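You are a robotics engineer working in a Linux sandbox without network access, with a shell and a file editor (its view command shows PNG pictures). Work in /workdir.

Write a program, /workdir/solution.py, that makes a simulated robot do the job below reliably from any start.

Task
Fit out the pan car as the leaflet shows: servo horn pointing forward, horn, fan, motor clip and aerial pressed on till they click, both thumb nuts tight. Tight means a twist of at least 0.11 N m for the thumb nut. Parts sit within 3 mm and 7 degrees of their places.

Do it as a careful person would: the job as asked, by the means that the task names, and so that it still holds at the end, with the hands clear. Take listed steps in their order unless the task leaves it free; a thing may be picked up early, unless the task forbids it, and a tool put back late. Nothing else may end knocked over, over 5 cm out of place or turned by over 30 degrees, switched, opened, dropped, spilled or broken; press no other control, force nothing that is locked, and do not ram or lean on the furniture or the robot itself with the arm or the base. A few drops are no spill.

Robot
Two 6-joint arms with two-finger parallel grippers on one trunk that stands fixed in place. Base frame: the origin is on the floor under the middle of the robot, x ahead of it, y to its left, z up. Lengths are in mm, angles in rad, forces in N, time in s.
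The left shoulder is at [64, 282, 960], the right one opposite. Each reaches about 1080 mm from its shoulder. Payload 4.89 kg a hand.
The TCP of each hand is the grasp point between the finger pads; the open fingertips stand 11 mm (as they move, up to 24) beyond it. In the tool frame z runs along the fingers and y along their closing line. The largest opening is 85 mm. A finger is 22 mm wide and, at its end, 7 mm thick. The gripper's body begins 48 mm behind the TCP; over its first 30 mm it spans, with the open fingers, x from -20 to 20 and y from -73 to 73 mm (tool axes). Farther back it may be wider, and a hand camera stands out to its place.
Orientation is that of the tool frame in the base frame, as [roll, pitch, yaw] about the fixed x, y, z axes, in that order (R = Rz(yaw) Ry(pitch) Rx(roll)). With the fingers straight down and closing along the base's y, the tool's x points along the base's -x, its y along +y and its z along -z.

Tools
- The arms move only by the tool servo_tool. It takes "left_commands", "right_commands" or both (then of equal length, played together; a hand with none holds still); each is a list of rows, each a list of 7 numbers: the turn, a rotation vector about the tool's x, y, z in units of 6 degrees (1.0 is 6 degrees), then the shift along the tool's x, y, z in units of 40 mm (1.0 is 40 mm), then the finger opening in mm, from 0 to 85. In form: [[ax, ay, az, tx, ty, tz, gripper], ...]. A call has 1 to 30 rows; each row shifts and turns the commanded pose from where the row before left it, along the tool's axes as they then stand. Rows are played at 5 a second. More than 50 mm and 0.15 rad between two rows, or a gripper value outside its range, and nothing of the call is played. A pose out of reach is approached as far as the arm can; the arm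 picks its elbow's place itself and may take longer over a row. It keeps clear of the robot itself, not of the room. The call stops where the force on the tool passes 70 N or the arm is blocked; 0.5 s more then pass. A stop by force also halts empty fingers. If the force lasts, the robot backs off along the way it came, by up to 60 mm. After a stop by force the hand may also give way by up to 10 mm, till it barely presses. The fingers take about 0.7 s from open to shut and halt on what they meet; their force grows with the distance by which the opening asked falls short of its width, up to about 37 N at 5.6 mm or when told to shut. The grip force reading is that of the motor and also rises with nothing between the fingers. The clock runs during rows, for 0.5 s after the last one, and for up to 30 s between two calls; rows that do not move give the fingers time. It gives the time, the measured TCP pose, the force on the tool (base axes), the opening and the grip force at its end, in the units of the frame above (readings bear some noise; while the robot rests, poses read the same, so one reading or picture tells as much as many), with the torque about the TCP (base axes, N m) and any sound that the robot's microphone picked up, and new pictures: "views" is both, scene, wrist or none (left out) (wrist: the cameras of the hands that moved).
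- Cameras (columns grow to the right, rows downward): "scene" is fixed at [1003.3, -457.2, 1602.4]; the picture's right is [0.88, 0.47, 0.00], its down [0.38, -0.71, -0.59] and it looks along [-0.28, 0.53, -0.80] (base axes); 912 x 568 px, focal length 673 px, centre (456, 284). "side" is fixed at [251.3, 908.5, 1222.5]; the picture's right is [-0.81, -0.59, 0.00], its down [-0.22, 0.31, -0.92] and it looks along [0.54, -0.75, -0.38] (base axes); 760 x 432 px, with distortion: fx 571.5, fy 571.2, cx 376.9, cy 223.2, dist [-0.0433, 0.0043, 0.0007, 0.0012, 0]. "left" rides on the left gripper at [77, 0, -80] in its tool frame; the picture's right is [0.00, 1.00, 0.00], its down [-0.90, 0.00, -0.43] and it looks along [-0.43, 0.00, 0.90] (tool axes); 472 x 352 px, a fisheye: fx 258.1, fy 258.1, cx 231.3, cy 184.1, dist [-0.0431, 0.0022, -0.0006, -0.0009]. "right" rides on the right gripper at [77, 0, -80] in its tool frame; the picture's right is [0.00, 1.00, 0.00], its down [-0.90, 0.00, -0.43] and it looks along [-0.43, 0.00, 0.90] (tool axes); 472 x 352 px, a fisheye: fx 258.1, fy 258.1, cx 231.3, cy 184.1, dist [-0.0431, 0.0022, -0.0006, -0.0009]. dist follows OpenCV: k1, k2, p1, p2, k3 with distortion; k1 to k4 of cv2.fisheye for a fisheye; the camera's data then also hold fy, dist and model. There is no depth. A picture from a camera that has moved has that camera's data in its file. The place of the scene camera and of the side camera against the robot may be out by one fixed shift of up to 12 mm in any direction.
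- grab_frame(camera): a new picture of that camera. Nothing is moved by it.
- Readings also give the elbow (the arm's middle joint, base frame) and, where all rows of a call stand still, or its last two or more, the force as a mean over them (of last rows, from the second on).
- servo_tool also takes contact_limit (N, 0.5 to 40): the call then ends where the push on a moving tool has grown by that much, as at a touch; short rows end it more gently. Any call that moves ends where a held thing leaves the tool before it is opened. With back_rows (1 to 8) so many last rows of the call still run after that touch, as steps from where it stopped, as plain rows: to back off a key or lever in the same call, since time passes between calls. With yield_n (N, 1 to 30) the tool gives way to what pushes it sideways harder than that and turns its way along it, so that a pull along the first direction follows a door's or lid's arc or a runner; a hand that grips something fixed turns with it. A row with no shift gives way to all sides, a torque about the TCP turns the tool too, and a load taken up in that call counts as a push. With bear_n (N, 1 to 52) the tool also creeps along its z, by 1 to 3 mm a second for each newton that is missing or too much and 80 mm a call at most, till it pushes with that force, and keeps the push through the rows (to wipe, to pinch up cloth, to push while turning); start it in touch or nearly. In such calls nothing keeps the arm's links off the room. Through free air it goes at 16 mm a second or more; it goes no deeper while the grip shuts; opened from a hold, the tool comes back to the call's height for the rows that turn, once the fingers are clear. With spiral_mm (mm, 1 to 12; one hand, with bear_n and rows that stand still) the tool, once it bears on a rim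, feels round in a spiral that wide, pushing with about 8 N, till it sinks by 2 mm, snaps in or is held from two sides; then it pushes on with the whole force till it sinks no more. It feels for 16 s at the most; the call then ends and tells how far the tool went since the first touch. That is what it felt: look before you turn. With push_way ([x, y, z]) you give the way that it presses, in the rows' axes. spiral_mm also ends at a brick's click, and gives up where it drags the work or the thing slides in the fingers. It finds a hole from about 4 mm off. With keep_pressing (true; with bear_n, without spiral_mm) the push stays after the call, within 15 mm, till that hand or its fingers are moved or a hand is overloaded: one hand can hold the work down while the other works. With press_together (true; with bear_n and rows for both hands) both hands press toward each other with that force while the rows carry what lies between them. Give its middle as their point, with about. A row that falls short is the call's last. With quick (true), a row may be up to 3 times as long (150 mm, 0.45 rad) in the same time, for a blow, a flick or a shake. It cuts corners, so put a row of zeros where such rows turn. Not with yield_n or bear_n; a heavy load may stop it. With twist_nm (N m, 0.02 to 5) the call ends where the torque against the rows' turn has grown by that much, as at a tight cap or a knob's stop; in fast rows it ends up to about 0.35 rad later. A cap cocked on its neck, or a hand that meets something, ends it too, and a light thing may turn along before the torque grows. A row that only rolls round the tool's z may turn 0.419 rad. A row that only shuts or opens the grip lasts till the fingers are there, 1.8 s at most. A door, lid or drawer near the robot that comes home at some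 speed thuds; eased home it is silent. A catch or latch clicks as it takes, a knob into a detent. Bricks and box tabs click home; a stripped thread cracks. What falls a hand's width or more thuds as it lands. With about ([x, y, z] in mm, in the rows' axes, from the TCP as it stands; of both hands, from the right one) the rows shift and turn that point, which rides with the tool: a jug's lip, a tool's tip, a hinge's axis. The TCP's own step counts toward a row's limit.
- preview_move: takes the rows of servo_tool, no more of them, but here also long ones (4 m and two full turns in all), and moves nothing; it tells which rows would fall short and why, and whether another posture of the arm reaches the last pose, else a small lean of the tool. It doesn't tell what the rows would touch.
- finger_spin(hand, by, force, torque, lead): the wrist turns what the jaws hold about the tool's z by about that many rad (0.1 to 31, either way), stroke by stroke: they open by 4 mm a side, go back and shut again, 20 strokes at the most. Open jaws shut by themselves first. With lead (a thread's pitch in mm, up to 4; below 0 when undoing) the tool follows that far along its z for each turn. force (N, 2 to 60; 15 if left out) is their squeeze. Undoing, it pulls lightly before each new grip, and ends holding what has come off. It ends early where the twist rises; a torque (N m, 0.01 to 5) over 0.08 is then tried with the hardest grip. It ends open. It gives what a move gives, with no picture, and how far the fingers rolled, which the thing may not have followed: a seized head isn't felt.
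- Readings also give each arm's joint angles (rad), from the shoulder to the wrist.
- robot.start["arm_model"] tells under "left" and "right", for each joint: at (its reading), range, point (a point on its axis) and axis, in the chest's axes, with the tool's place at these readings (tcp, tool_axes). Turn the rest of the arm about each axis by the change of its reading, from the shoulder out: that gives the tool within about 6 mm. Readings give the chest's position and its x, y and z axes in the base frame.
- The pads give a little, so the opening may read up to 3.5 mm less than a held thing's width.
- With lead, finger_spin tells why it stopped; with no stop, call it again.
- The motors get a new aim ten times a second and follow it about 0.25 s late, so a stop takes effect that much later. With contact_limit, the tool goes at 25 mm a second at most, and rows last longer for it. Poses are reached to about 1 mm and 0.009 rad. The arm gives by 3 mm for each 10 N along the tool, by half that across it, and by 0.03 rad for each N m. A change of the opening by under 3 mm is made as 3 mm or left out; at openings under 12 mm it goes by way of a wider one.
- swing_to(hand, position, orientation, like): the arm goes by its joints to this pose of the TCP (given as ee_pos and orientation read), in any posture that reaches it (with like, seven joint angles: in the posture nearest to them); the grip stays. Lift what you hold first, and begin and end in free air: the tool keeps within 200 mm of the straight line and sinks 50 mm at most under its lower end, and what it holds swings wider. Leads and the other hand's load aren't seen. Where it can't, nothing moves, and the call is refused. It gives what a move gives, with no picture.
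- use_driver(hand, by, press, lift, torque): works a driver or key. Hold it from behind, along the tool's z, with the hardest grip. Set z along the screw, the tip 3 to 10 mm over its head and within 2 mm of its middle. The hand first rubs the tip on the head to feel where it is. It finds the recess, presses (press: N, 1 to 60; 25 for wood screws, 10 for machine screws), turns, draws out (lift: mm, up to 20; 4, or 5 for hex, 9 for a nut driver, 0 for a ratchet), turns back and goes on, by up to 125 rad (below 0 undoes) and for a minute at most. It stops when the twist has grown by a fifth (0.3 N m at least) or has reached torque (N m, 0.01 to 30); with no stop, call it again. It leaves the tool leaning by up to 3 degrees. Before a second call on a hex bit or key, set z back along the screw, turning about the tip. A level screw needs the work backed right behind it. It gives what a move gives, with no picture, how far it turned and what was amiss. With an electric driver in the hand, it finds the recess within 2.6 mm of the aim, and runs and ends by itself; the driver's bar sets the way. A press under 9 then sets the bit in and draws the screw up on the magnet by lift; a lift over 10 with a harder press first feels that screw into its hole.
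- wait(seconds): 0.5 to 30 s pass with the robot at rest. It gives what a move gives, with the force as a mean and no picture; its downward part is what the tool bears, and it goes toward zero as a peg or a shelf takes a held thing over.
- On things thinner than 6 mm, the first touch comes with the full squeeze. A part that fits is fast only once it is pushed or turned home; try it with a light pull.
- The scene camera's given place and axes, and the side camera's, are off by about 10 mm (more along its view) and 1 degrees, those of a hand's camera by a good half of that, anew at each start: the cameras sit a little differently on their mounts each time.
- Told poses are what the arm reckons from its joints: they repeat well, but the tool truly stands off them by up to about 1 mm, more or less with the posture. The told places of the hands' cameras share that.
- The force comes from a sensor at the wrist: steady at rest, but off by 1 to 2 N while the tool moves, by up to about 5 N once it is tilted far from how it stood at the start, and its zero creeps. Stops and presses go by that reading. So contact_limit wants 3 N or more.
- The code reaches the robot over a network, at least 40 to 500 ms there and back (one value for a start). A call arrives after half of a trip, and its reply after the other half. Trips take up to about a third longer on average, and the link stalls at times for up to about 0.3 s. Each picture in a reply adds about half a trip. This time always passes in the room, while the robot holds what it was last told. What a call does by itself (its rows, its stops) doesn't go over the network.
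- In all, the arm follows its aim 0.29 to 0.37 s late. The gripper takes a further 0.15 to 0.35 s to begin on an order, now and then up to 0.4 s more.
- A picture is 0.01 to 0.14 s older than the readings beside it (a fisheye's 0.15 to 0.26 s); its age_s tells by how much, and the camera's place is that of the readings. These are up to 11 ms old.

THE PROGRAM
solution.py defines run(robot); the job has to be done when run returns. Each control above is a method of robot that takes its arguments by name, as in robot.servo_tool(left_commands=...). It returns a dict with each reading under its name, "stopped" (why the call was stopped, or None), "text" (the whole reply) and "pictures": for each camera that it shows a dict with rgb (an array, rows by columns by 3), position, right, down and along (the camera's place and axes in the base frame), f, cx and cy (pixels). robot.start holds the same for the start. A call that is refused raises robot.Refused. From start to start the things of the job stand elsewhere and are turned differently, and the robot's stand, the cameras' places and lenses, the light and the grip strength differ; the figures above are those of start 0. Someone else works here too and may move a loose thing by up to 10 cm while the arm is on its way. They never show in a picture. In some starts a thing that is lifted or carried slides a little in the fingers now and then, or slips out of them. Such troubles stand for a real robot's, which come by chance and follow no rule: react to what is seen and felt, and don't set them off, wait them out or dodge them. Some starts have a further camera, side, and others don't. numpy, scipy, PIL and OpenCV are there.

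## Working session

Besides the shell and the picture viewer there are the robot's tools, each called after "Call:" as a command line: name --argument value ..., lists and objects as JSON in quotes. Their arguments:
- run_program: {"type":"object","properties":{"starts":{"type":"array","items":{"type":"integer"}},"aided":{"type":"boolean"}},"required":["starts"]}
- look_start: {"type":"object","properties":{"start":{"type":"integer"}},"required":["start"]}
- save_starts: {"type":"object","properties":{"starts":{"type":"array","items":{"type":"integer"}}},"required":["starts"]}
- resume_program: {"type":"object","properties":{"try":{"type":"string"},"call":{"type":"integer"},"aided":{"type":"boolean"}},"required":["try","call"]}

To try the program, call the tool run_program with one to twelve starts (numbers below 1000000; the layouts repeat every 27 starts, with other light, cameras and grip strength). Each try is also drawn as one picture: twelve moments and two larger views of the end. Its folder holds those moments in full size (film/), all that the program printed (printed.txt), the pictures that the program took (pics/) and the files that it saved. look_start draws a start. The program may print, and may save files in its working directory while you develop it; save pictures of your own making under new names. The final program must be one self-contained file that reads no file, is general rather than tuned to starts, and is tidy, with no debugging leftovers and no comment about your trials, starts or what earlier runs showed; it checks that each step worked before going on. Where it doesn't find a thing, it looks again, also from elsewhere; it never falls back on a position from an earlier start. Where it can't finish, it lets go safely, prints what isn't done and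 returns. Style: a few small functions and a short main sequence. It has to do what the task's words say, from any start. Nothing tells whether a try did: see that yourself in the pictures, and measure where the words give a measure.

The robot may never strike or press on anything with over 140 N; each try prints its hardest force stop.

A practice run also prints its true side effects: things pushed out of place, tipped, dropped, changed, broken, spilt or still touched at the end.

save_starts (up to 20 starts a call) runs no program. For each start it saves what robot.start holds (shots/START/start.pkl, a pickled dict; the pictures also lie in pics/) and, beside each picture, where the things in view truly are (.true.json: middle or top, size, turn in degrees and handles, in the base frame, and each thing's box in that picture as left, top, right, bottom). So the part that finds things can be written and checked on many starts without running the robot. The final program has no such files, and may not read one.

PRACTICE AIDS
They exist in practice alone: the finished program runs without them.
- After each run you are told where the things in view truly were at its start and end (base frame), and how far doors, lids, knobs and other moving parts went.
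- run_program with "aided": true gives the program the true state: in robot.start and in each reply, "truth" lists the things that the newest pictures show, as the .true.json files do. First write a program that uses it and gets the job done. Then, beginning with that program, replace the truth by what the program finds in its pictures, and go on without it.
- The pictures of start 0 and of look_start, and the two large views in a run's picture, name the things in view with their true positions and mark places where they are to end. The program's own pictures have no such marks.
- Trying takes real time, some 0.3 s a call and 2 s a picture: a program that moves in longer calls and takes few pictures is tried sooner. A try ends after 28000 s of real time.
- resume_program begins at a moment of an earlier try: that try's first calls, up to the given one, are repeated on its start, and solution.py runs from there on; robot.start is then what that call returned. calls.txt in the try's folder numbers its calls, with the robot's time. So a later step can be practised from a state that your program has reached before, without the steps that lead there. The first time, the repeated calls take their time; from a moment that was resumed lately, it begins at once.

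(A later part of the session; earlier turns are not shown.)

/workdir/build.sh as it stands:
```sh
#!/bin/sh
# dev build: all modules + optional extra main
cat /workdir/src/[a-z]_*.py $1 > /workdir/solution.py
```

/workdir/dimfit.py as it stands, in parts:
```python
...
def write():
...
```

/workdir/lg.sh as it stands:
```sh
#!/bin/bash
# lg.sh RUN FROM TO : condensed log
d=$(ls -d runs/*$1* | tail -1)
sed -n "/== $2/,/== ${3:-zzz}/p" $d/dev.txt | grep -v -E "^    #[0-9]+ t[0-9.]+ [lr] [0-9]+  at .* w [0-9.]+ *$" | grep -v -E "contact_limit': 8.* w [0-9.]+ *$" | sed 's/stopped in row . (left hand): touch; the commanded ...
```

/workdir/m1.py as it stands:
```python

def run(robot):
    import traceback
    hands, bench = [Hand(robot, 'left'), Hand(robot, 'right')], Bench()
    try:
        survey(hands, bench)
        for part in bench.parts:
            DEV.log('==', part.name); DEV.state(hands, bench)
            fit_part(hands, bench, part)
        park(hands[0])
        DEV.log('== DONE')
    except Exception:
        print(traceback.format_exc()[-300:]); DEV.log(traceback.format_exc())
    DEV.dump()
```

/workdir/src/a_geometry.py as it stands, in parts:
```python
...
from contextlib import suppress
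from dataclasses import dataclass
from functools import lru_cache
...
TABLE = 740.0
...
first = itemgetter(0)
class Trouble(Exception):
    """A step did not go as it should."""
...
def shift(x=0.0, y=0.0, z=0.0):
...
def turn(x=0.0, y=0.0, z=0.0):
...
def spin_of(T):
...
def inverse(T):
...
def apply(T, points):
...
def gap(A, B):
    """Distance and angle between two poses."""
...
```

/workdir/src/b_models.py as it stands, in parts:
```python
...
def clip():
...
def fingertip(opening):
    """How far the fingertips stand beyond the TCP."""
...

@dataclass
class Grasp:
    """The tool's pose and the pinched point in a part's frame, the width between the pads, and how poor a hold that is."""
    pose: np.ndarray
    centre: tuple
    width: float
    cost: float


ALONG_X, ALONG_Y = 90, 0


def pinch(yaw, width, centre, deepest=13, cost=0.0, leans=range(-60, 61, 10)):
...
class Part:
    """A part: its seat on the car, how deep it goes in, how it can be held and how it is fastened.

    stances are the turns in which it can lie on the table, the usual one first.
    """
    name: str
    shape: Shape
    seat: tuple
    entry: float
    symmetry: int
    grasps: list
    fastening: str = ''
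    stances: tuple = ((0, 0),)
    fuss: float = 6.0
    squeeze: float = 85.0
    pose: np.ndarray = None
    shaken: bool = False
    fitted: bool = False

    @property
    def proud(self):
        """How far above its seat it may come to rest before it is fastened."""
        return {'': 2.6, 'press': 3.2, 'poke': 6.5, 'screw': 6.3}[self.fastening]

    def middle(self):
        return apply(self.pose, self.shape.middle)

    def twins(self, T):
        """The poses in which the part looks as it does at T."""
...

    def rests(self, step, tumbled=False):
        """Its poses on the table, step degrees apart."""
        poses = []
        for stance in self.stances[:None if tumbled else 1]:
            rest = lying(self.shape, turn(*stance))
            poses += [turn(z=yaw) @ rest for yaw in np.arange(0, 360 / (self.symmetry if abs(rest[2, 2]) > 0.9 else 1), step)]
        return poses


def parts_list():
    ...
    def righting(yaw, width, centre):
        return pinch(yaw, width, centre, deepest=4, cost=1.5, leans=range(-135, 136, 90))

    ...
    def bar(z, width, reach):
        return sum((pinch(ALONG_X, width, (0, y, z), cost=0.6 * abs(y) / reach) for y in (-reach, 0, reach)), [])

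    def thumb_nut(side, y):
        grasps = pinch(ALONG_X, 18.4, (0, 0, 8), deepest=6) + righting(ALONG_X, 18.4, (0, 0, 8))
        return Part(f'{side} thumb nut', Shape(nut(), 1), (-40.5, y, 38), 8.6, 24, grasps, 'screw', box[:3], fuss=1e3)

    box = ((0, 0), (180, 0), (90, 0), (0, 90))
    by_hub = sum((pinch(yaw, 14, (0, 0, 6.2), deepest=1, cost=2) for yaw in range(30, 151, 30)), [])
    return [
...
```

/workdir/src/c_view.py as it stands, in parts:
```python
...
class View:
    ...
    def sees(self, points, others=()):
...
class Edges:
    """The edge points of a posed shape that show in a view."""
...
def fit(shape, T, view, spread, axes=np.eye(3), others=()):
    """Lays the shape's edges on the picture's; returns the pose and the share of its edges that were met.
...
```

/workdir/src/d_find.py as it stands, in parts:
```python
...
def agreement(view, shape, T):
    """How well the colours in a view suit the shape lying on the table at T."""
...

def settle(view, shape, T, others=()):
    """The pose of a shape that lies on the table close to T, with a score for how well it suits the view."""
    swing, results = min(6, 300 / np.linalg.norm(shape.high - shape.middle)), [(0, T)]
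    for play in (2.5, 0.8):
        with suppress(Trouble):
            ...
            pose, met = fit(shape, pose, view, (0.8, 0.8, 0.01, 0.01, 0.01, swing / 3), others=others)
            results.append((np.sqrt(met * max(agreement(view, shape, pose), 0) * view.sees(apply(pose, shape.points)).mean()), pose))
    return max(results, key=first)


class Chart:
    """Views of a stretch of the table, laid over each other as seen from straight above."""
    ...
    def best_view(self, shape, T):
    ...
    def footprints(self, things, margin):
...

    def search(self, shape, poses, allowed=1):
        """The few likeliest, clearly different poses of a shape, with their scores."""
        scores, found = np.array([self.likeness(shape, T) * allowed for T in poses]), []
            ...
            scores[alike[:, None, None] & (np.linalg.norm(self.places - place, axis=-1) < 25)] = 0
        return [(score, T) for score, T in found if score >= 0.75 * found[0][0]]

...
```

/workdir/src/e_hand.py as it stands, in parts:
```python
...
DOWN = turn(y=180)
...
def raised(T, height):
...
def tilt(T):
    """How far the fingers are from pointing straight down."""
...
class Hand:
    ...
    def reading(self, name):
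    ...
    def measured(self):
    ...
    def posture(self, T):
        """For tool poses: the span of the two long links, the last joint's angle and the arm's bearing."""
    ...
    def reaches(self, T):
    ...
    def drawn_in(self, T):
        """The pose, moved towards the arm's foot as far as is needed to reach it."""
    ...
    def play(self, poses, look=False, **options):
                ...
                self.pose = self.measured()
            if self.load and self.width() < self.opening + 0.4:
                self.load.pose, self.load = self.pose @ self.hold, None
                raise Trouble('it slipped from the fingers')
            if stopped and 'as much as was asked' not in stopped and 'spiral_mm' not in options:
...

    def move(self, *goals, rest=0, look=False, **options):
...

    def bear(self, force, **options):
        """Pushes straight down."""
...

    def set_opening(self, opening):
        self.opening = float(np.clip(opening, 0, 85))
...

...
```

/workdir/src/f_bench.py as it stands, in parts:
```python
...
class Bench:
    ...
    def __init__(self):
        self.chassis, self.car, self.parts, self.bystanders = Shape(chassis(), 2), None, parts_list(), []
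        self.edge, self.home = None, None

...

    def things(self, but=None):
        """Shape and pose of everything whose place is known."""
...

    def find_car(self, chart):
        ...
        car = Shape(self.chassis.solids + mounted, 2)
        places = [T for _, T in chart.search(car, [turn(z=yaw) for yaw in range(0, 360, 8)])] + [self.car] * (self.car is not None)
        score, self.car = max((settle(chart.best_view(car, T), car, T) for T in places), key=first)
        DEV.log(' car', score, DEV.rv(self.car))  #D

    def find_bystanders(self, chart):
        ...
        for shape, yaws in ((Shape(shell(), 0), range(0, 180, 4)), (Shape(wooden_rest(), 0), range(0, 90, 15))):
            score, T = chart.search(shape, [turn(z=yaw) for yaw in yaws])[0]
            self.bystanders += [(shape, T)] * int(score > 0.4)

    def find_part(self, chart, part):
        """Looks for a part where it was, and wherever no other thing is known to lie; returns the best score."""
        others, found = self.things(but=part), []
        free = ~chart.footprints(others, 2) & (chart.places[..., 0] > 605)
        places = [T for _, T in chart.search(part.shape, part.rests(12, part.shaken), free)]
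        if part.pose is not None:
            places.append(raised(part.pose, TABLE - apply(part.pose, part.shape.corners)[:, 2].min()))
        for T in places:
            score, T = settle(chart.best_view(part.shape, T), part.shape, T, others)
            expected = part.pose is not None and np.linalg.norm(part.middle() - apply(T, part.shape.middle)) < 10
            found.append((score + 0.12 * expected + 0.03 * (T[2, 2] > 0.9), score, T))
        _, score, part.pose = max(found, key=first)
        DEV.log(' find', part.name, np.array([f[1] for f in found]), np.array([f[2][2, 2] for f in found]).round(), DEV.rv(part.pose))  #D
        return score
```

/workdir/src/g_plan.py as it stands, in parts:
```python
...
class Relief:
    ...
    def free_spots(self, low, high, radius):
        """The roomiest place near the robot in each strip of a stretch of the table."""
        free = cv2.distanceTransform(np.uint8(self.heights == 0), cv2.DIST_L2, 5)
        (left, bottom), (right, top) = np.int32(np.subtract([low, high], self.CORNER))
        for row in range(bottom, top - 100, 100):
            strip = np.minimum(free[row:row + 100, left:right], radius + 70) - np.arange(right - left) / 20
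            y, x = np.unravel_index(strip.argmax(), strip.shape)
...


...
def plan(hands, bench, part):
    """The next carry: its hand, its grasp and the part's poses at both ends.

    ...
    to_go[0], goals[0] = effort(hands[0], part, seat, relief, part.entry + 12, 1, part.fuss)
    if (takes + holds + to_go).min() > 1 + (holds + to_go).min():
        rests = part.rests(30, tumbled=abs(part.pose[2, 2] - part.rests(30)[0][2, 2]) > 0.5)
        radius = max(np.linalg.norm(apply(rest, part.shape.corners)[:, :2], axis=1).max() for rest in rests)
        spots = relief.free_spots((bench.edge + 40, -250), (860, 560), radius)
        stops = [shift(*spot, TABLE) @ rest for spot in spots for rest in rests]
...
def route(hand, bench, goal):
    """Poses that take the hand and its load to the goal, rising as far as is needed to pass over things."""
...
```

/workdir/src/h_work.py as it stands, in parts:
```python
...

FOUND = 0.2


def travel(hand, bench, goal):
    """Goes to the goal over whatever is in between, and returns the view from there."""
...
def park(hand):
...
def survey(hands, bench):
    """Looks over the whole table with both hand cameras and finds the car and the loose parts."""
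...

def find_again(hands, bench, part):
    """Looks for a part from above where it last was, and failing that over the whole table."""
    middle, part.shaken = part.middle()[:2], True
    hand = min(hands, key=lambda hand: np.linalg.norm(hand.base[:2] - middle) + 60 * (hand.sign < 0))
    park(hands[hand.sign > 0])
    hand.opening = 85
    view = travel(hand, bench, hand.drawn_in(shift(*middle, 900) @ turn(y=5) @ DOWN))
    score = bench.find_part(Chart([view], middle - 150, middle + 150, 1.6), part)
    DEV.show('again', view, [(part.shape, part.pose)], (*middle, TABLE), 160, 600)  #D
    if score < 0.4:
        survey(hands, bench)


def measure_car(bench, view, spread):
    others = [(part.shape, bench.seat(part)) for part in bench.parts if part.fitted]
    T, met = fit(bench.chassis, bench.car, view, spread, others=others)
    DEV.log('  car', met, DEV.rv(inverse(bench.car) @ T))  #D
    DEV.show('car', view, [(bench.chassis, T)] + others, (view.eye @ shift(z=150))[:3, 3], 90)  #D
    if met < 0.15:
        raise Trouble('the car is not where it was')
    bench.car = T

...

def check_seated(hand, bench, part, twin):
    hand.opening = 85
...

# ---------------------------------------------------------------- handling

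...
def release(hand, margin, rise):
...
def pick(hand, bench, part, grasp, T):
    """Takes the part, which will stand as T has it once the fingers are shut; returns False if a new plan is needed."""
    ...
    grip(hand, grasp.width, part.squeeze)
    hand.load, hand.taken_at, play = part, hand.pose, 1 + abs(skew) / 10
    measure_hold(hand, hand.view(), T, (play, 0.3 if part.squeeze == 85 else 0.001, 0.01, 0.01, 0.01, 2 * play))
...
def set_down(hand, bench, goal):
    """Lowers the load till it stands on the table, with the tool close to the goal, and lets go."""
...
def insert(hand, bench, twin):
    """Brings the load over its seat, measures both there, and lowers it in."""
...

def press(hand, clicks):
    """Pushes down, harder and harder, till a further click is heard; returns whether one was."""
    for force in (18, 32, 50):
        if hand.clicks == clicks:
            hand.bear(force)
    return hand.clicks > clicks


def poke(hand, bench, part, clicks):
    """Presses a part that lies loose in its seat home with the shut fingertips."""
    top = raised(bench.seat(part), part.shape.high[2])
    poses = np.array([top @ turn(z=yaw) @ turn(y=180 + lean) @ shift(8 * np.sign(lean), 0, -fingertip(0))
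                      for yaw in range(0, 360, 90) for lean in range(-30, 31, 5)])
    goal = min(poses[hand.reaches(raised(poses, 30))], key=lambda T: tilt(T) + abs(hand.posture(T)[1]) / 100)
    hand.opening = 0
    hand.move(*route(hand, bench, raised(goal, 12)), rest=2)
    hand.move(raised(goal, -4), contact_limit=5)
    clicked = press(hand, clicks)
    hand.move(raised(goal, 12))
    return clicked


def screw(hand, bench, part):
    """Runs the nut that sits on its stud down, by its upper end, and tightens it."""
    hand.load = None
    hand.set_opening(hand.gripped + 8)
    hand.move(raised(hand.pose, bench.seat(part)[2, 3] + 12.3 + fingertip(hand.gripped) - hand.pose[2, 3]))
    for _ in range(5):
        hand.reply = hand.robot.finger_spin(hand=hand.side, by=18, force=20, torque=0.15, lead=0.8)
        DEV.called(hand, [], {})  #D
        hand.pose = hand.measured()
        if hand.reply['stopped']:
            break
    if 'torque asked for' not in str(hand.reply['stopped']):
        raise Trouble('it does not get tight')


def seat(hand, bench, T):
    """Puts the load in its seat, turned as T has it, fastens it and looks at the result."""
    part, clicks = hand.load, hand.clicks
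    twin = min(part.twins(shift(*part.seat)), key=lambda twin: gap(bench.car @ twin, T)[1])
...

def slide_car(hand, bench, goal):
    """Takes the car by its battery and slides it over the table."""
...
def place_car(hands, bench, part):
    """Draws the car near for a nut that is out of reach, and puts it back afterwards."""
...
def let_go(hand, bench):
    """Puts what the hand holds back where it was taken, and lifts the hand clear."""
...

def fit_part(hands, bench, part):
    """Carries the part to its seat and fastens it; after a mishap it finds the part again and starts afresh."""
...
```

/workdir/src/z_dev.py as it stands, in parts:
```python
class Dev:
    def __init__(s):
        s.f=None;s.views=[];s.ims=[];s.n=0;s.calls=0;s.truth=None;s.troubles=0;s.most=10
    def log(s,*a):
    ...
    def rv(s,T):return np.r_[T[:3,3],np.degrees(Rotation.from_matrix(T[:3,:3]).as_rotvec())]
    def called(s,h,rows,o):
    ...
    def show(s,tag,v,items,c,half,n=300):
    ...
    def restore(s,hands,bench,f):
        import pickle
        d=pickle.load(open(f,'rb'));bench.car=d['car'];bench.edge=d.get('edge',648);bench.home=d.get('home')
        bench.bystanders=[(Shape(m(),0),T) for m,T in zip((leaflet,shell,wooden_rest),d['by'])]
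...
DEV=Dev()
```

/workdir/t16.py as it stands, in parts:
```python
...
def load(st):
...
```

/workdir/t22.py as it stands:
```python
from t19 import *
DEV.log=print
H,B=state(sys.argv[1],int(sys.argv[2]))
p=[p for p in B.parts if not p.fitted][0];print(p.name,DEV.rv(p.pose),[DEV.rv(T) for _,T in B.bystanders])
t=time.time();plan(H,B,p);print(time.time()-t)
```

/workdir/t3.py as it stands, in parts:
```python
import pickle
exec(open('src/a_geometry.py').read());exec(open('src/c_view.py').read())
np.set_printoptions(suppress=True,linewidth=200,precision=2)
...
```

```bash
cd /workdir; export OMP_NUM_THREADS=1; python3 - <<'E'
def sub(f,a,b):
    s=open(f).read();assert s.count(a)==1,(f,a,s.count(a));open(f,'w').write(s.replace(a,b))
f='src/b_models.py'
sub(f,"from dataclasses import dataclass","from dataclasses import dataclass") if 0 else None
sub('src/a_geometry.py',"from dataclasses import dataclass","from dataclasses import dataclass, field")
sub(f,"""    shaken: bool = False
    fitted: bool = False
""","""    blanks: list = field(default_factory=list)
    shaken: bool = False
    fast: bool = False
    fitted: bool = False
""")
sub(f,"""    stances are the turns in which it can lie on the table, the usual one first.
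""","""    stances are the turns in which it can lie on the table, the usual one first; only a shaken part is
    expected in the others. blanks are the places where it was looked for in vain.
""")
sub(f,"""    def rests(self, step""","""    def credit(self, places):
        \"\"\"How far a sighting at each place deserves to be believed.\"\"\"
        return 0.75 ** sum(np.linalg.norm(places - blank, axis=-1) < 20 for blank in self.blanks)

    def rests(self, step""")

f='src/d_find.py'
sub(f,'''def settle(view, shape, T, others=()):
    """The pose of a shape that lies on the table close to T, with a score for how well it suits the view."""
    swing, results = min(6, 300 / np.linalg.norm(shape.high - shape.middle)), [(0, T)]
''','''@dataclass
class Sighting:
    """A pose, how well it suits a view, and how much of the view's edges it explains."""
    pose: np.ndarray
    score: float = 0.0
    proof: float = 0.0


def settle(view, shape, T, others=()):
    """The sighting of a shape that lies on the table close to T."""
    swing, sightings = min(6, 300 / np.linalg.norm(shape.high - shape.middle)), [Sighting(T)]
''')
sub(f,'''            results.append((np.sqrt(met * max(agreement(view, shape, pose), 0) * view.sees(apply(pose, shape.points)).mean()), pose))
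    return max(results, key=first)
''','''            score = np.sqrt(met * max(agreement(view, shape, pose), 0) * view.sees(apply(pose, shape.points)).mean())
            sightings.append(Sighting(pose, score, (met - 0.2) * len(Edges(view, shape, pose, others).points)))
    return max(sightings, key=lambda sighting: sighting.score)
''')

f='src/e_hand.py'
sub(f,'''    def bear(self, force''','''    def align(self, goal):
        """Goes to a goal nearby by the readings: pressing and spinning leave the commanded pose unknown."""
        for _ in range(3):
            self.pose = self.measured()
            self.move(goal, rest=1)
            if gap(goal, self.measured())[0] < 1:
                break

    def bear(self, force''')

f='src/f_bench.py'
s=open(f).read()
s=s[:s.index('    def find_part')]+'''    def find_part(self, chart, part):
        """Looks for a part where it was, and wherever no other thing is known to lie; returns the best score."""
        def sight_at(T):
            return settle(chart.best_view(part.shape, T), part.shape, T, others)

        def place(T):
            return apply(T, part.shape.middle)[:2]

        def merit(sighting):
            expected = any(np.linalg.norm(place(sighting.pose) - place(T)) < 10 for T in former)
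            return (sighting.score + 0.1 * expected) * part.credit(place(sighting.pose))

        def proof(sighting):
            return sighting.proof + 8 * any(gap(sighting.pose, twin)[1] < 45 for T in former for twin in part.twins(T))

        others, former = self.things(but=part), []
        if part.pose is not None and (height := apply(part.pose, part.shape.corners)[:, 2].min() - TABLE) < 8:
            former.append(raised(part.pose, -height))
        free = ~chart.footprints(others, 2) * (chart.places[..., 0] > 595) * part.credit(chart.places)
        found = [sight_at(T) for T in former + chart.search(part.shape, part.rests(12, part.shaken), free)]
        best = max(found, key=merit)
        if part.shaken and (180, 0) in part.stances:
            found.append(sight_at(best.pose @ shift(z=part.shape.high[2]) @ turn(x=180)))
        if part.shaken:
            best = max((rival for rival in found if rival.score >= 0.75 * best.score
                        and np.linalg.norm(place(rival.pose) - place(best.pose)) < 10), key=proof)
        part.pose = best.pose
        DEV.log(' find', part.name, np.array([f.score for f in found]), np.array([f.pose[2, 2] for f in found]).round(), np.array([f.proof for f in found]).round() if part.shaken else '', DEV.rv(part.pose))  #D
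        return best.score
'''
open(f,'w').write(s)
sub(f,'''        places = [T for _, T in chart.search(car, [turn(z=yaw) for yaw in range(0, 360, 8)])] + [self.car] * (self.car is not None)
        score, self.car = max((settle(chart.best_view(car, T), car, T) for T in places), key=first)
        DEV.log(' car', score, DEV.rv(self.car))  #D
''','''        places = chart.search(car, [turn(z=yaw) for yaw in range(0, 360, 8)]) + [self.car] * (self.car is not None)
        best = max((settle(chart.best_view(car, T), car, T) for T in places), key=lambda sighting: sighting.score)
        self.car, self.car_lost = best.pose, False
        DEV.log(' car', best.score, DEV.rv(self.car))  #D
''')
sub(f,'''            score, T = chart.search(shape, [turn(z=yaw) for yaw in yaws])[0]
            self.bystanders += [(shape, T)] * int(score > 0.4)
''','''            self.bystanders += [(shape, T) for T in chart.search(shape, [turn(z=yaw) for yaw in yaws], least=0.4)[:1]]
''')
sub(f,"self.edge, self.home = None, None","self.edge, self.home, self.car_lost = None, None, True")
sub(f,'''    def things(self, but''','''    def twin(self, part, T):
        """Of the ways in which the part can sit on the car, the one nearest to T (in the car's frame)."""
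        return min(part.twins(shift(*part.seat)), key=lambda twin: gap(self.car @ twin, T)[1])

    def holds(self, part, slack=0.0):
        """Whether the part was last seen in its seat, or at most slack above it."""
        error = inverse(self.car @ self.twin(part, part.pose)) @ part.pose
        turned = spin_of(error) * (1, 1, part.symmetry <= 4)
        return np.linalg.norm(error[:3, 3] - (0, 0, np.clip(error[2, 3], 0, slack))) < 2.8 and np.linalg.norm(turned) < 6.5

    def things(self, but''')
f='src/d_find.py'
sub(f,'''    def search(self, shape, poses, allowed=1):
        """The few likeliest, clearly different poses of a shape, with their scores."""''','''    def search(self, shape, poses, allowed=1, least=-1):
        """The few likeliest, clearly different poses of a shape."""''')
sub(f,"return [(score, T) for score, T in found if score >= 0.75 * found[0][0]]","return [T for score, T in found if score >= max(0.75 * found[0][0], least)]")

f='src/g_plan.py'
sub(f,'''        free = cv2.distanceTransform(np.uint8(self.heights == 0), cv2.DIST_L2, 5)
        (left, bottom), (right, top) = np.int32(np.subtract([low, high], self.CORNER))
''','''        (left, bottom), (right, top) = np.int32(np.subtract([low, high], self.CORNER))
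        free = cv2.distanceTransform(np.uint8((self.heights == 0) & (np.arange(self.heights.shape[1]) > left)), cv2.DIST_L2, 5)
''')
sub(f,"relief.free_spots((bench.edge + 40, -250), (860, 560), radius)","relief.free_spots((bench.edge - 10, -250), (860, 560), radius)")
sub(f,'''    if (takes + holds + to_go).min() > 1''','''    to_go[0, holds > MAKESHIFT] = np.inf
    if (takes + holds + to_go).min() > 1''')
f='src/b_models.py'
sub(f,"ALONG_X, ALONG_Y = 90, 0\n","ALONG_X, ALONG_Y = 90, 0\nMAKESHIFT = 1.5\n")
s=open(f).read().replace('cost=1.5','cost=MAKESHIFT').replace('deepest=1, cost=2','deepest=1, cost=MAKESHIFT');open(f,'w').write(s)

f='src/h_work.py'
sub(f,"FOUND = 0.2\n","FOUND = 0.3\n")
s=open(f).read()
a,b=s.index('def find_again'),s.index('def measure_car')
s=s[:a]+'''def find_again(hands, bench, part):
    """Looks for a part from above where it last was, in its seat too, and failing that over the whole table."""
    middle = part.middle()[:2]
    hand = min(hands, key=lambda hand: np.linalg.norm(hand.base[:2] - middle) + 60 * (hand.sign < 0))
    park(hands[hand.sign > 0])
    hand.opening = 85
    view = travel(hand, bench, hand.drawn_in(shift(*middle, 900) @ turn(y=5) @ DOWN))
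    if bench.car_lost:
        return survey(hands, bench)
    if gap(part.pose, bench.seat(part))[0] < part.entry + 30:
        with suppress(Trouble):
            return measure_seated(bench, part, view, part.proud)
    score = bench.find_part(Chart([view], middle - 150, middle + 150, 1.6), part)
    DEV.show('again', view, [(part.shape, part.pose)], (*middle, TABLE), 160, 600)  #D
    if score < 0.42:
        part.blanks.append(middle)
        survey(hands, bench)


'''+s[b:]
a,b=s.index('def check_seated'),s.index('# ---------------------------------------------------------------- handling')
s=s[:a]+'''def measure_seated(bench, part, view, slack=0.0):
    """Makes sure that the view shows the part in its seat, or at most slack above it."""
    measure_car(bench, view, (1.5, 1.5, 0.5, 0.1, 0.1, 0.5))
    seat = bench.car @ bench.twin(part, part.pose)
    part.pose, met = fit(part.shape, raised(seat, slack / 2), view, (1.5, 1.5, 0.5 + slack / 2, 1, 1, 3), others=bench.things(but=part))
    suits = agreement(view, part.shape, part.pose)
    DEV.log('  CHECK', part.name, met, DEV.rv(inverse(seat) @ part.pose), suits)  #D
    DEV.show('check', view, [(part.shape, part.pose)] + bench.things(but=part)[3:], part.middle(), 15 + np.ptp(part.shape.corners) / 2)  #D
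    if met < 0.2 or slack and met * suits < FOUND ** 2 or not bench.holds(part, slack):
        raise Trouble('it does not show in its seat')


'''+s[b:]
a,b=s.index('def press('),s.index('def slide_car')
s=s[:a]+'''def press(hand, clicks):
    """Pushes down, harder and harder, till a further click is heard; returns whether one was."""
    for force in (18, 32, 50):
        if hand.clicks == clicks:
            hand.bear(force)
    return hand.clicks > clicks


def poke(hand, bench, part):
    """Presses a part that lies loose in its seat home with the shut fingertips; returns whether it clicked."""
    top, clicks = raised(bench.seat(part), part.shape.high[2]), hand.clicks
    poses = np.array([top @ turn(z=yaw) @ turn(y=180 + lean) @ shift(8 * np.sign(lean), 0, -fingertip(0))
                      for yaw in range(0, 360, 90) for lean in range(-30, 31, 5)])
    goal = min(poses[hand.reaches(raised(poses, 30))], key=lambda T: tilt(T) + abs(hand.posture(T)[1]) / 100)
    hand.opening = 0
    hand.move(*route(hand, bench, raised(goal, 12)), rest=2)
    hand.move(raised(goal, -4), contact_limit=5)
    clicked = press(hand, clicks)
    hand.move(raised(goal, 12))
    return clicked


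def screw(hand, bench, part):
    """Runs the nut that sits on its stud down, by its upper end; returns whether it came tight."""
    width = part.grasps[0].width
    goal = shift(*bench.seat(part)[:3, 3]) @ shift(z=9.8 + fingertip(width)) @ DOWN
    hand.opening = width + 10
    hand.move(*route(hand, bench, raised(goal, 15)))
    for _ in range(9):
        hand.set_opening(width + 10)
        hand.align(goal)
        hand.reply = hand.robot.finger_spin(hand=hand.side, by=7.7, force=20, torque=0.15, lead=0.8)
        DEV.called(hand, [], {'j6': hand.reading('joint angles')[-1]})  #D
        hand.pose = hand.measured()
        if hand.reply['stopped'] and hand.width() > 5 or hand.width() < 5 and part.shaken:
            break
    hand.set_opening(width + 10)
    hand.align(raised(hand.pose, 12))
    return 'torque asked for' in str(stopped)


def seat(hand, bench, T):
    """Puts the load in its seat, turned as T has it, and lets go; what clicks in the grip is pressed home first."""
    part, clicks = hand.load, hand.clicks
    twin = bench.twin(part, T)
    insert(hand, bench, twin)
    part.pose = bench.car @ twin
    part.fast = part.fastening == '' or part.fastening == 'press' and press(hand, clicks)
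    release(hand, 4, 12)


def fasten(hand, bench, part):
    """Fastens a part that is in its seat, and looks at the result."""
    part.fast = part.fast or (screw if part.fastening == 'screw' else poke)(hand, bench, part)
    if not part.fast:
        raise Trouble('it does not get tight' if part.fastening == 'screw' else 'it does not click')
    hand.opening = 85
    hand.move(hand.drawn_in(raised(hand.pose, 35)), look=True)
    measure_seated(bench, part, hand.view())
    part.fitted = True


'''+s[b:]
a=s.index('def fit_part')
s=s[:a]+'''def carry(hands, bench, part):
    """Takes the part to its seat, or to a better place on the table."""
    hand, grasp, source, goal = plan(hands, bench, part)
    park(hands[hand.sign > 0])
    if not pick(hand, bench, part, grasp, source):
        return
    if gap(goal, bench.seat(part))[0] < 15:
        seat(hand, bench, goal)
    else:
        set_down(hand, bench, goal @ inverse(hand.hold))


def fit_part(hands, bench, part):
    """Brings the part to its seat and fastens it; after a mishap it finds the part again and goes on from there."""
    for _ in range(16):
        try:
            if bench.holds(part, part.proud):
                return fasten(hands[0], bench, part)
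            place_car(hands, bench, part)
            carry(hands, bench, part)
        except Trouble as trouble:
            print(f'{part.name}: {trouble}')
            DEV.log('  TROUBLE', part.name, trouble); DEV.troubles += 1  #D
            if DEV.troubles > DEV.most: raise  #D
            for hand in hands:
                let_go(hand, bench)
            find_again(hands, bench, part)
    raise Trouble(f'the {part.name} could not be fitted')
'''
open(f,'w').write(s)
sub(f,'''    if met < 0.15:
        raise Trouble('the car is not where it was')
''','''    if met < 0.21:
        bench.car_lost = True
        raise Trouble('the car is not where it was')
''')
sub(f,'''        hand.reply = hand.robot.finger_spin(hand=hand.side, by=7.7, force=20, torque=0.15, lead=0.8)
        DEV.called(hand, [], {'j6': hand.reading('joint angles')[-1]})  #D
        hand.pose = hand.measured()
        if hand.reply['stopped'] and hand.width() > 5 or hand.width() < 5 and part.shaken:
            break
    hand.set_opening(width + 10)
    hand.align(raised(hand.pose, 12))
    return 'torque asked for' in str(stopped)
''','''        if stopped := hand.spin(by=7.7, force=20, torque=0.15, lead=0.8):
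            break
    hand.set_opening(width + 10)
    hand.align(raised(hand.pose, 12))
    return 'torque asked for' in stopped
''')
sub(f,"hand.load, hand.taken_at, play = part, hand.pose, 1 + abs(skew) / 10","hand.load, hand.taken_at, part.fast, play = part, hand.pose, False, 1 + abs(skew) / 10")
f='src/e_hand.py'
sub(f,'''    def set_opening(self''','''    def spin(self, **how):
        """Turns what lies between the fingers; returns why that stopped early, if it did."""
        self.reply = self.robot.finger_spin(hand=self.side, **how)
        DEV.called(self, [], {'j6': self.reading('joint angles')[-1]})  #D
        self.pose = self.measured()
        return self.reply['stopped'] or ''

    def set_opening(self''')
sub(f,'''            if self.load and self.width() < self.opening + 0.4:
                self.load.pose, self.load = self.pose @ self.hold, None
''','''            if self.load and self.width() < self.opening + 0.4:
                self.load.pose, self.load.shaken, self.load = self.pose @ self.hold, True, None
''')
s=open('src/z_dev.py').read().replace("bench.home=d.get('home')","bench.home=d.get('home');bench.car_lost=False");open('src/z_dev.py','w').write(s)
E
python3 -c "
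import pickle;s=pickle.load(open('shots/0/start.pkl','rb'));print([k for k in s if 'left' in k]);print(s['arm_model']['left']['range'])"; python3 t22.py 017_start1 -1
```

```text
['left_ee_pos', 'left_orientation', 'left_force', 'left_ft_torque', 'left_gripper_width', 'left_finger_force', 'left_joint angles', 'left_elbow']
[[-2.96706, 2.96706], [-1.65806, 1.95477], [0.0, 0.0], [0.03491, 2.86234], [-1.15192, 4.76475], [-2.96706, 2.96706], [-3.05433, 3.05433]]
horn [1001.83  426.08  740.      0.     -0.    -31.03] [array([1074.,  104.,  740.,    0.,    0.,   -3.]), array([1146.,  572.,  740.,    0.,    0.,    4.]), array([ 782., -116.,  740.,    0.,    0.,    0.])]
  plan horn 3.750325010136837 left tilts 10.00001529167532 9.999999999999902 grasp [-0.   -9.99 28.28] to [735.  358.5 740. ]
0.9412176609039307
```

```bash
cd /workdir; export OMP_NUM_THREADS=1; python3 - <<'E'
def sub(f,a,b):
    s=open(f).read();assert s.count(a)==1,(f,a,s.count(a));open(f,'w').write(s.replace(a,b))
f='src/h_work.py'
sub(f,"shift(z=9.8 + fingertip(width))","shift(z=8.9 + fingertip(width))")
sub(f,"by=7.7, force=20, torque=0.15, lead=0.8","by=7.7, force=20, torque=0.15, lead=0.3")
sub(f,"""    part.fast = part.fast or (screw if part.fastening == 'screw' else poke)(hand, bench, part)
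    if not part.fast:
        raise Trouble('it does not get tight' if part.fastening == 'screw' else 'it does not click')
""","""    if part.fastening and not part.fast:
        part.fast = (screw if part.fastening == 'screw' else poke)(hand, bench, part)
        if not part.fast:
            raise Trouble('it does not get tight' if part.fastening == 'screw' else 'it does not click')
""")
sub(f,"part.fast = part.fastening == '' or part.fastening == 'press' and press(hand, clicks)","part.fast = part.fastening == 'press' and press(hand, clicks)")
E
sed -i 's/s.most=10/s.most=7/' src/z_dev.py; ./build.sh m1.py; python3 -c "import solution"
```

```text
(no output)
```

Call:
run_program --starts '[1,9,7]' --aided true

```text
start 1: the program ran to its end; ended at 1163 s after 355 calls; force stops 2, the hardest at 70 N; side effects: none; picture: runs/018_start1/film.png
truly, at the start (base frame, mm): pan car chassis middle [854.0, 107.0, 769.0], turned -93.0 degrees; steering servo middle [695.0, 360.0, 761.0], turned 80.0 degrees; radio receiver middle [665.0, 463.0, 748.0], turned 169.0 degrees; speed controller middle [699.0, 37.0, 752.0], turned -36.0 degrees; lap transponder middle [671.0, -123.0, 747.0], turned 64.0 degrees; short race battery middle [844.0, -311.0, 752.0], turned 81.0 degrees; battery strap middle [716.0, -71.0, 745.0], turned 175.0 degrees; foam bumper middle [963.0, 353.0, 749.0], turned -88.0 degrees; bumper brace middle [905.0, 427.0, 744.0], turned -93.0 degrees; brushless motor middle [1026.0, -214.0, 758.0], turned -27.0 degrees; servo horn middle [1009.0, 421.0, 745.0], turned 149.0 degrees; cooling fan middle [804.0, -214.0, 745.0], turned -12.0 degrees; motor clip middle [653.0, 246.0, 747.0], turned 20.0 degrees; aerial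 mast middle [670.0, 419.0, 782.0], turned -116.0 degrees; thumb nut middle [968.0, -202.0, 746.0], turned -60.0 degrees; thumb nut middle [890.0, -100.0, 746.0], turned -67.0 degrees
truly, at the end (base frame, mm): pan car chassis middle [841.0, 111.0, 769.0], turned -92.0 degrees; steering servo middle [834.0, 183.0, 770.0], turned -92.0 degrees; radio receiver middle [804.0, 136.0, 757.0], turned 88.0 degrees; speed controller middle [876.0, 133.0, 761.0], turned -92.0 degrees; lap transponder middle [845.0, 225.0, 767.0], turned 88.0 degrees; short race battery middle [839.0, 71.0, 762.0], turned 88.0 degrees; battery strap middle [840.0, 71.0, 779.0], turned -92.0 degrees; foam bumper middle [847.0, 273.0, 758.0], turned -92.0 degrees; bumper brace middle [846.0, 267.0, 771.0], turned -92.0 degrees; brushless motor middle [844.0, 3.0, 769.0], turned -92.0 degrees; servo horn middle [844.0, 192.0, 792.0], turned -91.0 degrees; cooling fan middle [876.0, 133.0, 774.0], turned -1.0 degrees; motor clip middle [819.0, 4.0, 780.0], turned 92.0 degrees; aerial mast middle [838.0, 135.0, 794.0], turned -150.0 degrees; thumb nut middle [780.0, 73.0, 784.0], turned -28.0 degrees; thumb nut middle [900.0, 69.0, 784.0], turned -92.0 degrees
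horn: stopped in row 2 (left hand): the force on the tool passed its limit at 70 N (the readings are from after the stop); the commanded pose is now the measured one
horn: stopped in row 1 (left hand): the force on the tool passed its limit at 70 N (the readings are from after the stop); the commanded pose is now the measured one
horn: the fingers did not shut on it

start 9: the program ran to its end; ended at 1300 s after 378 calls; force stops 0; side effects: none; picture: runs/018_start9/film.png
truly, at the start (base frame, mm): pan car chassis middle [845.0, 116.0, 769.0], turned -90.0 degrees; steering servo middle [669.0, 238.0, 761.0], turned 29.0 degrees; radio receiver middle [653.0, 387.0, 748.0], turned 84.0 degrees; speed controller middle [660.0, -159.0, 752.0], turned -138.0 degrees; lap transponder middle [664.0, 39.0, 747.0], turned 23.0 degrees; short race battery middle [964.0, -120.0, 752.0], turned 82.0 degrees; battery strap middle [897.0, -313.0, 745.0], turned -15.0 degrees; foam bumper middle [871.0, 377.0, 749.0], turned 19.0 degrees; bumper brace middle [1005.0, 105.0, 744.0], turned -4.0 degrees; brushless motor middle [652.0, -56.0, 758.0], turned 178.0 degrees; servo horn middle [797.0, 497.0, 745.0], turned -82.0 degrees; cooling fan middle [666.0, 150.0, 745.0], turned 119.0 degrees; motor clip middle [804.0, -243.0, 747.0], turned -68.0 degrees; aerial mast middle [790.0, 350.0, 782.0], turned -95.0 degrees; thumb nut middle [892.0, -201.0, 746.0], turned 13.0 degrees; thumb nut middle [727.0, -232.0, 746.0], turned -106.0 degrees
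truly, at the end (base frame, mm): pan car chassis middle [842.0, 106.0, 769.0], turned -91.0 degrees; steering servo middle [833.0, 177.0, 770.0], turned -91.0 degrees; radio receiver middle [804.0, 130.0, 757.0], turned 89.0 degrees; speed controller middle [876.0, 129.0, 761.0], turned -91.0 degrees; lap transponder middle [844.0, 220.0, 767.0], turned 89.0 degrees; short race battery middle [841.0, 65.0, 762.0], turned 89.0 degrees; battery strap middle [842.0, 66.0, 779.0], turned -91.0 degrees; foam bumper middle [844.0, 268.0, 758.0], turned -91.0 degrees; bumper brace middle [1005.0, 105.0, 744.0], turned -4.0 degrees; brushless motor middle [846.0, -3.0, 769.0], turned -91.0 degrees; servo horn middle [843.0, 185.0, 792.0], turned -90.0 degrees; cooling fan middle [876.0, 129.0, 774.0], turned 89.0 degrees; motor clip middle [822.0, -2.0, 780.0], turned 89.0 degrees; aerial mast middle [790.0, 350.0, 782.0], turned -95.0 degrees; thumb nut middle [782.0, 66.0, 784.0], turned 27.0 degrees; thumb nut middle [902.0, 65.0, 784.0], turned -68.0 degrees
foam bumper: stopped in row 3 (left hand): the held thing left the tool; the commanded pose is now the measured one
foam bumper: the fingers did not shut on it
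foam bumper: stopped in row 3 (left hand): the held thing left the tool; the commanded pose is now the measured one
foam bumper: it does not go in
foam bumper: stopped in row 3 (left hand): the held thing left the tool; the commanded pose is now the measured one
foam bumper: the car is not where it was
foam bumper: it is not where it was
foam bumper: it is not where it was
^^^
  File "solution.py", line 1194, in pick
    planned, T = T, sight(hand, bench, part, T @ grasp.pose) @ T
                    ~~~~~^^^^^^^^^^^^^^^^^^^^^^^^^^^^^^^^^^^
  File "solution.py", line 1186, in sight
    raise Trouble('it is not where it was')
<run_path>.Trouble: it is not where it was

start 7: the program ran to its end; ended at 970 s after 282 calls; force stops 0; side effects: none; picture: runs/018_start7/film.png
truly, at the start (base frame, mm): pan car chassis middle [885.0, 244.0, 769.0], turned -90.0 degrees; steering servo middle [1047.0, 426.0, 761.0], turned 61.0 degrees; radio receiver middle [726.0, 138.0, 748.0], turned -71.0 degrees; speed controller middle [668.0, 188.0, 752.0], turned -146.0 degrees; lap transponder middle [673.0, 299.0, 747.0], turned -157.0 degrees; short race battery middle [935.0, -118.0, 752.0], turned -23.0 degrees; battery strap middle [806.0, -203.0, 745.0], turned 21.0 degrees; foam bumper middle [819.0, 582.0, 749.0], turned 97.0 degrees; bumper brace middle [690.0, 600.0, 744.0], turned -62.0 degrees; brushless motor middle [685.0, -241.0, 758.0], turned 9.0 degrees; servo horn middle [793.0, 500.0, 745.0], turned 7.0 degrees; cooling fan middle [713.0, 36.0, 745.0], turned -35.0 degrees; motor clip middle [664.0, -40.0, 747.0], turned -167.0 degrees; aerial mast middle [700.0, 407.0, 782.0], turned -124.0 degrees; thumb nut middle [969.0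, 35.0, 746.0], turned 61.0 degrees; thumb nut middle [678.0, 110.0, 746.0], turned 36.0 degrees
truly, at the end (base frame, mm): pan car chassis middle [883.0, 239.0, 769.0], turned -90.0 degrees; steering servo middle [873.0, 311.0, 770.0], turned -91.0 degrees; radio receiver middle [845.0, 263.0, 757.0], turned -90.0 degrees; speed controller middle [917.0, 262.0, 761.0], turned -90.0 degrees; lap transponder middle [883.0, 353.0, 767.0], turned -90.0 degrees; short race battery middle [882.0, 198.0, 762.0], turned -90.0 degrees; battery strap middle [883.0, 198.0, 779.0], turned 90.0 degrees; foam bumper middle [884.0, 400.0, 758.0], turned -90.0 degrees; bumper brace middle [883.0, 395.0, 771.0], turned -90.0 degrees; brushless motor middle [888.0, 130.0, 769.0], turned -90.0 degrees; servo horn middle [883.0, 319.0, 792.0], turned -89.0 degrees; cooling fan middle [917.0, 262.0, 774.0], turned 0.0 degrees; motor clip middle [864.0, 130.0, 780.0], turned 86.0 degrees; aerial mast middle [879.0, 262.0, 794.0], turned -140.0 degrees; thumb nut middle [823.0, 198.0, 784.0], turned 58.0 degrees; thumb nut middle [943.0, 198.0, 784.0], turned 51.0 degrees
```

```bash
cd /workdir; W=220 ./lg.sh 018_start1 horn "speed" | head -40; echo; W=200 ./lg.sh 018_start9 foam | head -24; grep rolled runs/018_start7/dev.txt | sed 's/  */ /g' | cut -c1-200 | sed "s/{'j6': np.float64//; s/fingers rolled//"
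```

```text
== horn
 plan horn 3.6 left tilts 10.0 10.0 grasp [-0. -4.08 29.32] to [737. 358.5 740. ]
 find horn [0.61 0.61 0.22] [1. 1. 1.] [1001.58 425.83 740. 0. -0. -32.26]
 seen 0.61 [ 0.13 0.35 -0. 0. -0. -1.12] truth off (tool) [ 0.1 -0.3 -0.4]
 #45 t143.1 l 3 at [999.8 423.2 774.2] err [ 0.2 -0.1 1.8] F [-0.4 -0.9 6.1] w 0.0 STOP stops so far: 1, the hardest at 70 N | stopped in row 2 (left hand): the force on the tool passed its limit at 70 N (the readings ar
 TROUBLE horn stopped in row 2 (left hand): the force on the tool passed its limit at 70 N (the readings are from after the stop); the commanded pose is now the measured one
 #46 t144.2 l 4 at [998.7 422.6 825. ] err [ 1.1 -0.7 -25. ] F [-0.2 -0.4 0.3] w 0.0 STOP stops so far: 1, the hardest at 70 N | stopped in row 3 (left hand): the held thing left the tool; the commanded pose is now the m
 #47 t147.9 l 15 at [942.1 420.8 899.7] err [ 1.3 -0.4 -0.3] F [0.3 0. 0.3] w 84.8 stops so far: 1, the hardest at 70 N
 find horn [0.55 0.55 0.37] [1. 1. 1.] [1000.81 426.74 740. 0. -0. -31.92]
 plan horn 3.75 left tilts 10.0 10.0 grasp [-0. -9.99 28.28] to [737. 358.5 740. ]
 #48 t154.2 l 16 at [995.6 417.9 813.3] err [ 0.1 -0.4 0. ] F [-0.4 0. 0.3] w 84.8 stops so far: 1, the hardest at 70 N
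 find horn [0.6 0.6 0.21] [1. 1. 1.] [1002.07 427.31 740. 0. -0. -32.29]
 seen 0.6 [ 0.77 1.14 0. -0. -0. -0.37] truth off (tool) [ 0.7 -0.2 -0.5]
 #49 t156.8 l 4 at [996.6 418.3 808.3] err [-0.1 -0.6 0. ] F [-0.1 -0.4 0.4] w 23.9 stops so far: 1, the hardest at 70 N
 #50 t158.0 l 2 at [997.2 418.3 788.3] err [ 0.5 -0.6 0. ] F [-0.5 -0.3 0.3] w 23.9 stops so far: 1, the hardest at 70 N
 #51 t159.6 l 2 {'contact_limit': 8} at [997.7 418.3 771.8] err [ 1. -0.6 3.5] F [-1.6 -0.3 5.7] w 23.9 stops so far: 1, the hardest at 70 N
 #52 t161.0 l 3 at [998.1 418. 772.3] err [ 0.4 -0.3 0.5] F [-0.5 -1.2 2.7] w 0.0 STOP stops so far: 2, the hardest at 70 N | stopped in row 1 (left hand): the force on the tool passed its limit at 70 N (the readings are
 TROUBLE horn stopped in row 1 (left hand): the force on the tool passed its limit at 70 N (the readings are from after the stop); the commanded pose is now the measured one
 #53 t162.5 l 4 at [997.8 418.8 849.1] err [ 0.1 0.5 -0.9] F [-0.2 -0.5 0. ] w 0.0 stops so far: 2, the hardest at 70 N
 #54 t165.9 l 13 at [941.4 422.6 899.9] err [ 1.1 0. -0.1] F [ 0.1 -0.2 0.4] w 85.3 stops so far: 2, the hardest at 70 N
 find horn [0.54 0.54 0.36] [1. 1. 1.] [996.07 433.11 740. 0. 0. -34.13]
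 plan horn 4.24 left tilts 30.0 30.0 grasp [ -0. -11.74 26.53] to [729. 339.5 740. ]
 #55 t172.6 l 18 at [989.9 423.5 811.1] err [ 0.4 0.1 -0.4] F [-0.9 -1.3 0.6] w 85.3 stops so far: 2, the hardest at 70 N
 find horn [0.49 0.26 0.49 0.09 0.07 0.02] [1. 1. 1. 1. 1. 1.] [996.42 434.19 740. 0. 0. -34.91]
 seen 0.49 [-0.32 1.09 0. -0. 0. -0.78] truth off (tool) [ 0.2 0.1 -0.6]
 #56 t175.9 l 4 at [989.5 424.5 806.3] err [-0.2 -0.1 -0.2] F [-1. -1.3 0.2] w 24.4 stops so far: 2, the hardest at 70 N
 #57 t177.0 l 2 at [989.3 424.3 786.1] err [-0.4 -0.3 -0.4] F [-0.9 -1.7 0.4] w 24.4 stops so far: 2, the hardest at 70 N
 #58 t178.6 l 2 {'contact_limit': 8} at [990.5 424.6 768.1] err [0.8 0. 1.6] F [-0.8 -1. 3.3] w 24.4 stops so far: 2, the hardest at 70 N
 #59 t180.6 l 3 at [989.6 423.5 769.2] err [-0.1 -1.1 2.7] F [-1.1 -2.5 6.1] w 0.0 stops so far: 2, the hardest at 70 N
 #60 t181.7 l 2 at [989.6 423.5 769.2] err [0. 0. 0.] F [-1.2 -3. 6. ] w 0.0 stops so far: 2, the hardest at 70 N
 #61 t183.8 l 3 at [989.5 423.4 769.3] err [-0.1 -0.1 0.1] F [-0.4 -1.2 0.1] w 12.0 stops so far: 2, the hardest at 70 N
 TROUBLE horn the fingers did not shut on it
 #62 t185.3 l 4 at [990. 424.7 847.2] err [ 0.4 1.2 -2.8] F [-0.7 -1.6 0. ] w 12.0 stops so far: 2, the hardest at 70 N
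 #63 t189.1 l 15 at [939.9 428.5 899.5] err [-0.5 -0.2 -0.5] F [-0.1 -0.3 0.3] w 85.3 stops so far: 2, the hardest at 70 N
 find horn [0.57 0.57 0.34] [1. 1. 1.] [1001.52 440.34 740. 0. 0. -35.76]
 plan horn 5.73 left tilts 50.0 50.0 grasp [ -0. -14.13 25.89] to [745.5 350. 740. ]
 #64 t197.9 l 29 at [993.4 429.2 810.5] err [ 0.1 0.3 -0.4] F [-1.2 -2.4 0.8] w 85.3 stops so far: 2, the hardest at 70 N
 find horn [0.62 0.62] [1. 1.] [1001.28 439.64 740. 0. -0. -35.88]
 seen 0.62 [ 0.22 -0.71 -0. 0. -0. -0.13] truth off (tool) [ 0.4 -0.3 -0.1]
 #65 t200.9 l 4 at [993.7 428.1 805.8] err [ 0.7 -0.1 -0.1] F [-1.4 -2.3 0.9] w 23.9 stops so far: 2, the hardest at 70 N

== foam bumper
 plan foam bumper 0.2 left tilts 0.0 0.22 grasp [-1. 0. 24.93] to [843.25 277.97 749.55]
 find foam bumper [0.45 0.45 0.22 0.16] [1. 1. 1. 1.] [ 870.69 376.27 740. 0. -0. -161.57]
 seen 0.45 [-0.65 1.3 -0. 0. 0. -0.58] truth off (tool) [-0.6 0.5 -0.2]
 #288 t999.0 l 3 at [871.5 376.3 765.2] err [-0.1 -0.3 0.3] F [-0.2 0. -0.4] w 33.3 STOP stopped in row 3 (left hand): the held thing left the tool; the commanded pose is now the measured one
 TROUBLE foam bumper stopped in row 3 (left hand): the held thing left the tool; the commanded pose is now the measured one
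 #289 t1000.3 l 4 at [870.9 376.4 845. ] err [-0.7 -0.2 -5. ] F [0.4 0.5 0.4] w 31.7 STOP stopped in row 4 (left hand): the held thing left the tool; the commanded pose is now the measured one
 find foam bumper [0.58 0.58 0.21] [1. 1. 1.] [ 868.57 375.93 740. 0. 0. -161.03]
 plan foam bumper 0.2 left tilts 0.0 0.22 grasp [-1. 0. 24.93] to [843.25 277.97 749.55]
 find foam bumper [0.44 0.44 0.21 0.16] [1. 1. 1. 1.] [ 869.15 375.44 740. 0. -0. -161.8 ]
 seen 0.44 [-0.38 0.65 -0. 0. -0. -0.77] truth off (tool) [-0.3 0.1 -0.2]
 TROUBLE foam bumper the fingers did not shut on it
 find foam bumper [0.6 0.59 0.22] [1. 1. 1.] [ 867.36 375.78 740. 0. 0. -161.6 ]
 plan foam bumper 0.2 left tilts 0.0 0.22 grasp [-1. 0. 24.93] to [843.25 277.97 749.55]
 find foam bumper [0.44 0.44 0.22 0.17 0.13] [1. 1. 1. 1. 1.] [ 868.64 375.5 740. 0. -0. -162.25]
 seen 0.44 [-1.12 0.67 -0. 0. -0. -0.65] truth off (tool) [-0.4 0.5 -0.2]
 #304 t1042.4 l 3 at [869.6 375.4 764.9] err [ 0. -0.4 -0. ] F [0.3 0.3 0.3] w 33.3 STOP stopped in row 3 (left hand): the held thing left the tool; the commanded pose is now the measured one
 TROUBLE foam bumper stopped in row 3 (left hand): the held thing left the tool; the commanded pose is now the measured one
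 #305 t1043.7 l 4 at [870. 375.5 823.7] err [ 0.4 -0.3 -26.3] F [-0.3 0. 0. ] w 31.4 STOP stopped in row 3 (left hand): the held thing left the tool; the commanded pose is now the measured one
 find foam bumper [0.58 0.58 0.21] [1. 1. 1.] [ 867.6 375.65 740. 0. 0. -162.16]
 plan foam bumper 0.2 left tilts 0.0 0.22 grasp [-1. 0. 24.93] to [843.25 277.97 749.55]
 find foam bumper [0.45 0.44 0.24 0.17] [1. 1. 1. 1.] [ 868.9 375.63 740. 0. -0. -162.78]
 seen 0.45 [-1.23 0.41 -0. 0. 0. -0.63] truth off (tool) [-0.3 0.8 -0.2]
 hold 0.16 [ 0.98 -0. -0. ] [-0. 0. -3.99] truth off (tool) [-1.2 0.8 -0.2]
 #194 t506.9 l 0 (-1.299)} at [823.4 199. 811. ] err [ 0.2 -0.1 -0.3] F [ 0. -0.2 -0.2] w 28.8 : 7.697 | strokes: 4
 #197 t542.4 l 0 (-1.306)} at [823.4 198.6 810.6] err [ 0.2 -0.5 -0.7] F [0.1 0.9 0.3] w 28.4 : 7.697 | strokes: 4
 #200 t577.3 l 0 (-1.295)} at [823.1 198.8 811.4] err [-0.1 -0.3 0.1] F [-0.3 0.4 0.5] w 28.4 : 7.697 | strokes: 4
 #203 t612.3 l 0 (-1.307)} at [823.2 199.8 811.1] err [-0. 0.7 -0.2] F [-0.4 0.9 0.1] w 28.4 : 7.697 | strokes: 4
 #206 t655.2 l 0 (0.34)} at [822.7 199.4 810.8] err [-0.5 0.3 -0.5] F [ 0. 0.7 -0.1] w 28.4 STOP : 6.72 | strokes: 5 | stopped: the twist at the wrist rose to the torque
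 #225 t717.4 l 0 (-1.319)} at [942.4 198.8 809.6] err [-0.6 0.5 -1.6] F [-0.1 0.9 0.2] w 28.4 : 7.697 | strokes: 4
 #228 t753.7 l 0 (-1.309)} at [942.4 198.4 810.7] err [-0.6 0.1 -0.5] F [-0.3 0.4 0.3] w 28.8 : 7.697 | strokes: 4
 #231 t789.1 l 0 (-1.321)} at [942.8 198.7 810.3] err [-0.2 0.4 -0.9] F [-0.3 0.5 0.5] w 28.4 : 7.697 | strokes: 4
 #234 t824.6 l 0 (-1.325)} at [942.4 198.9 810.3] err [-0.6 0.6 -0.9] F [-0.2 0.7 0.4] w 28.4 : 7.697 | strokes: 4
 #237 t867.6 l 0 (0.229)} at [942.4 198.9 810.7] err [-0.6 0.6 -0.5] F [-0.2 0.6 0.1] w 28.4 STOP : 6.824 | strokes: 5 | stopped: the twist at the wrist rose to the torq
```

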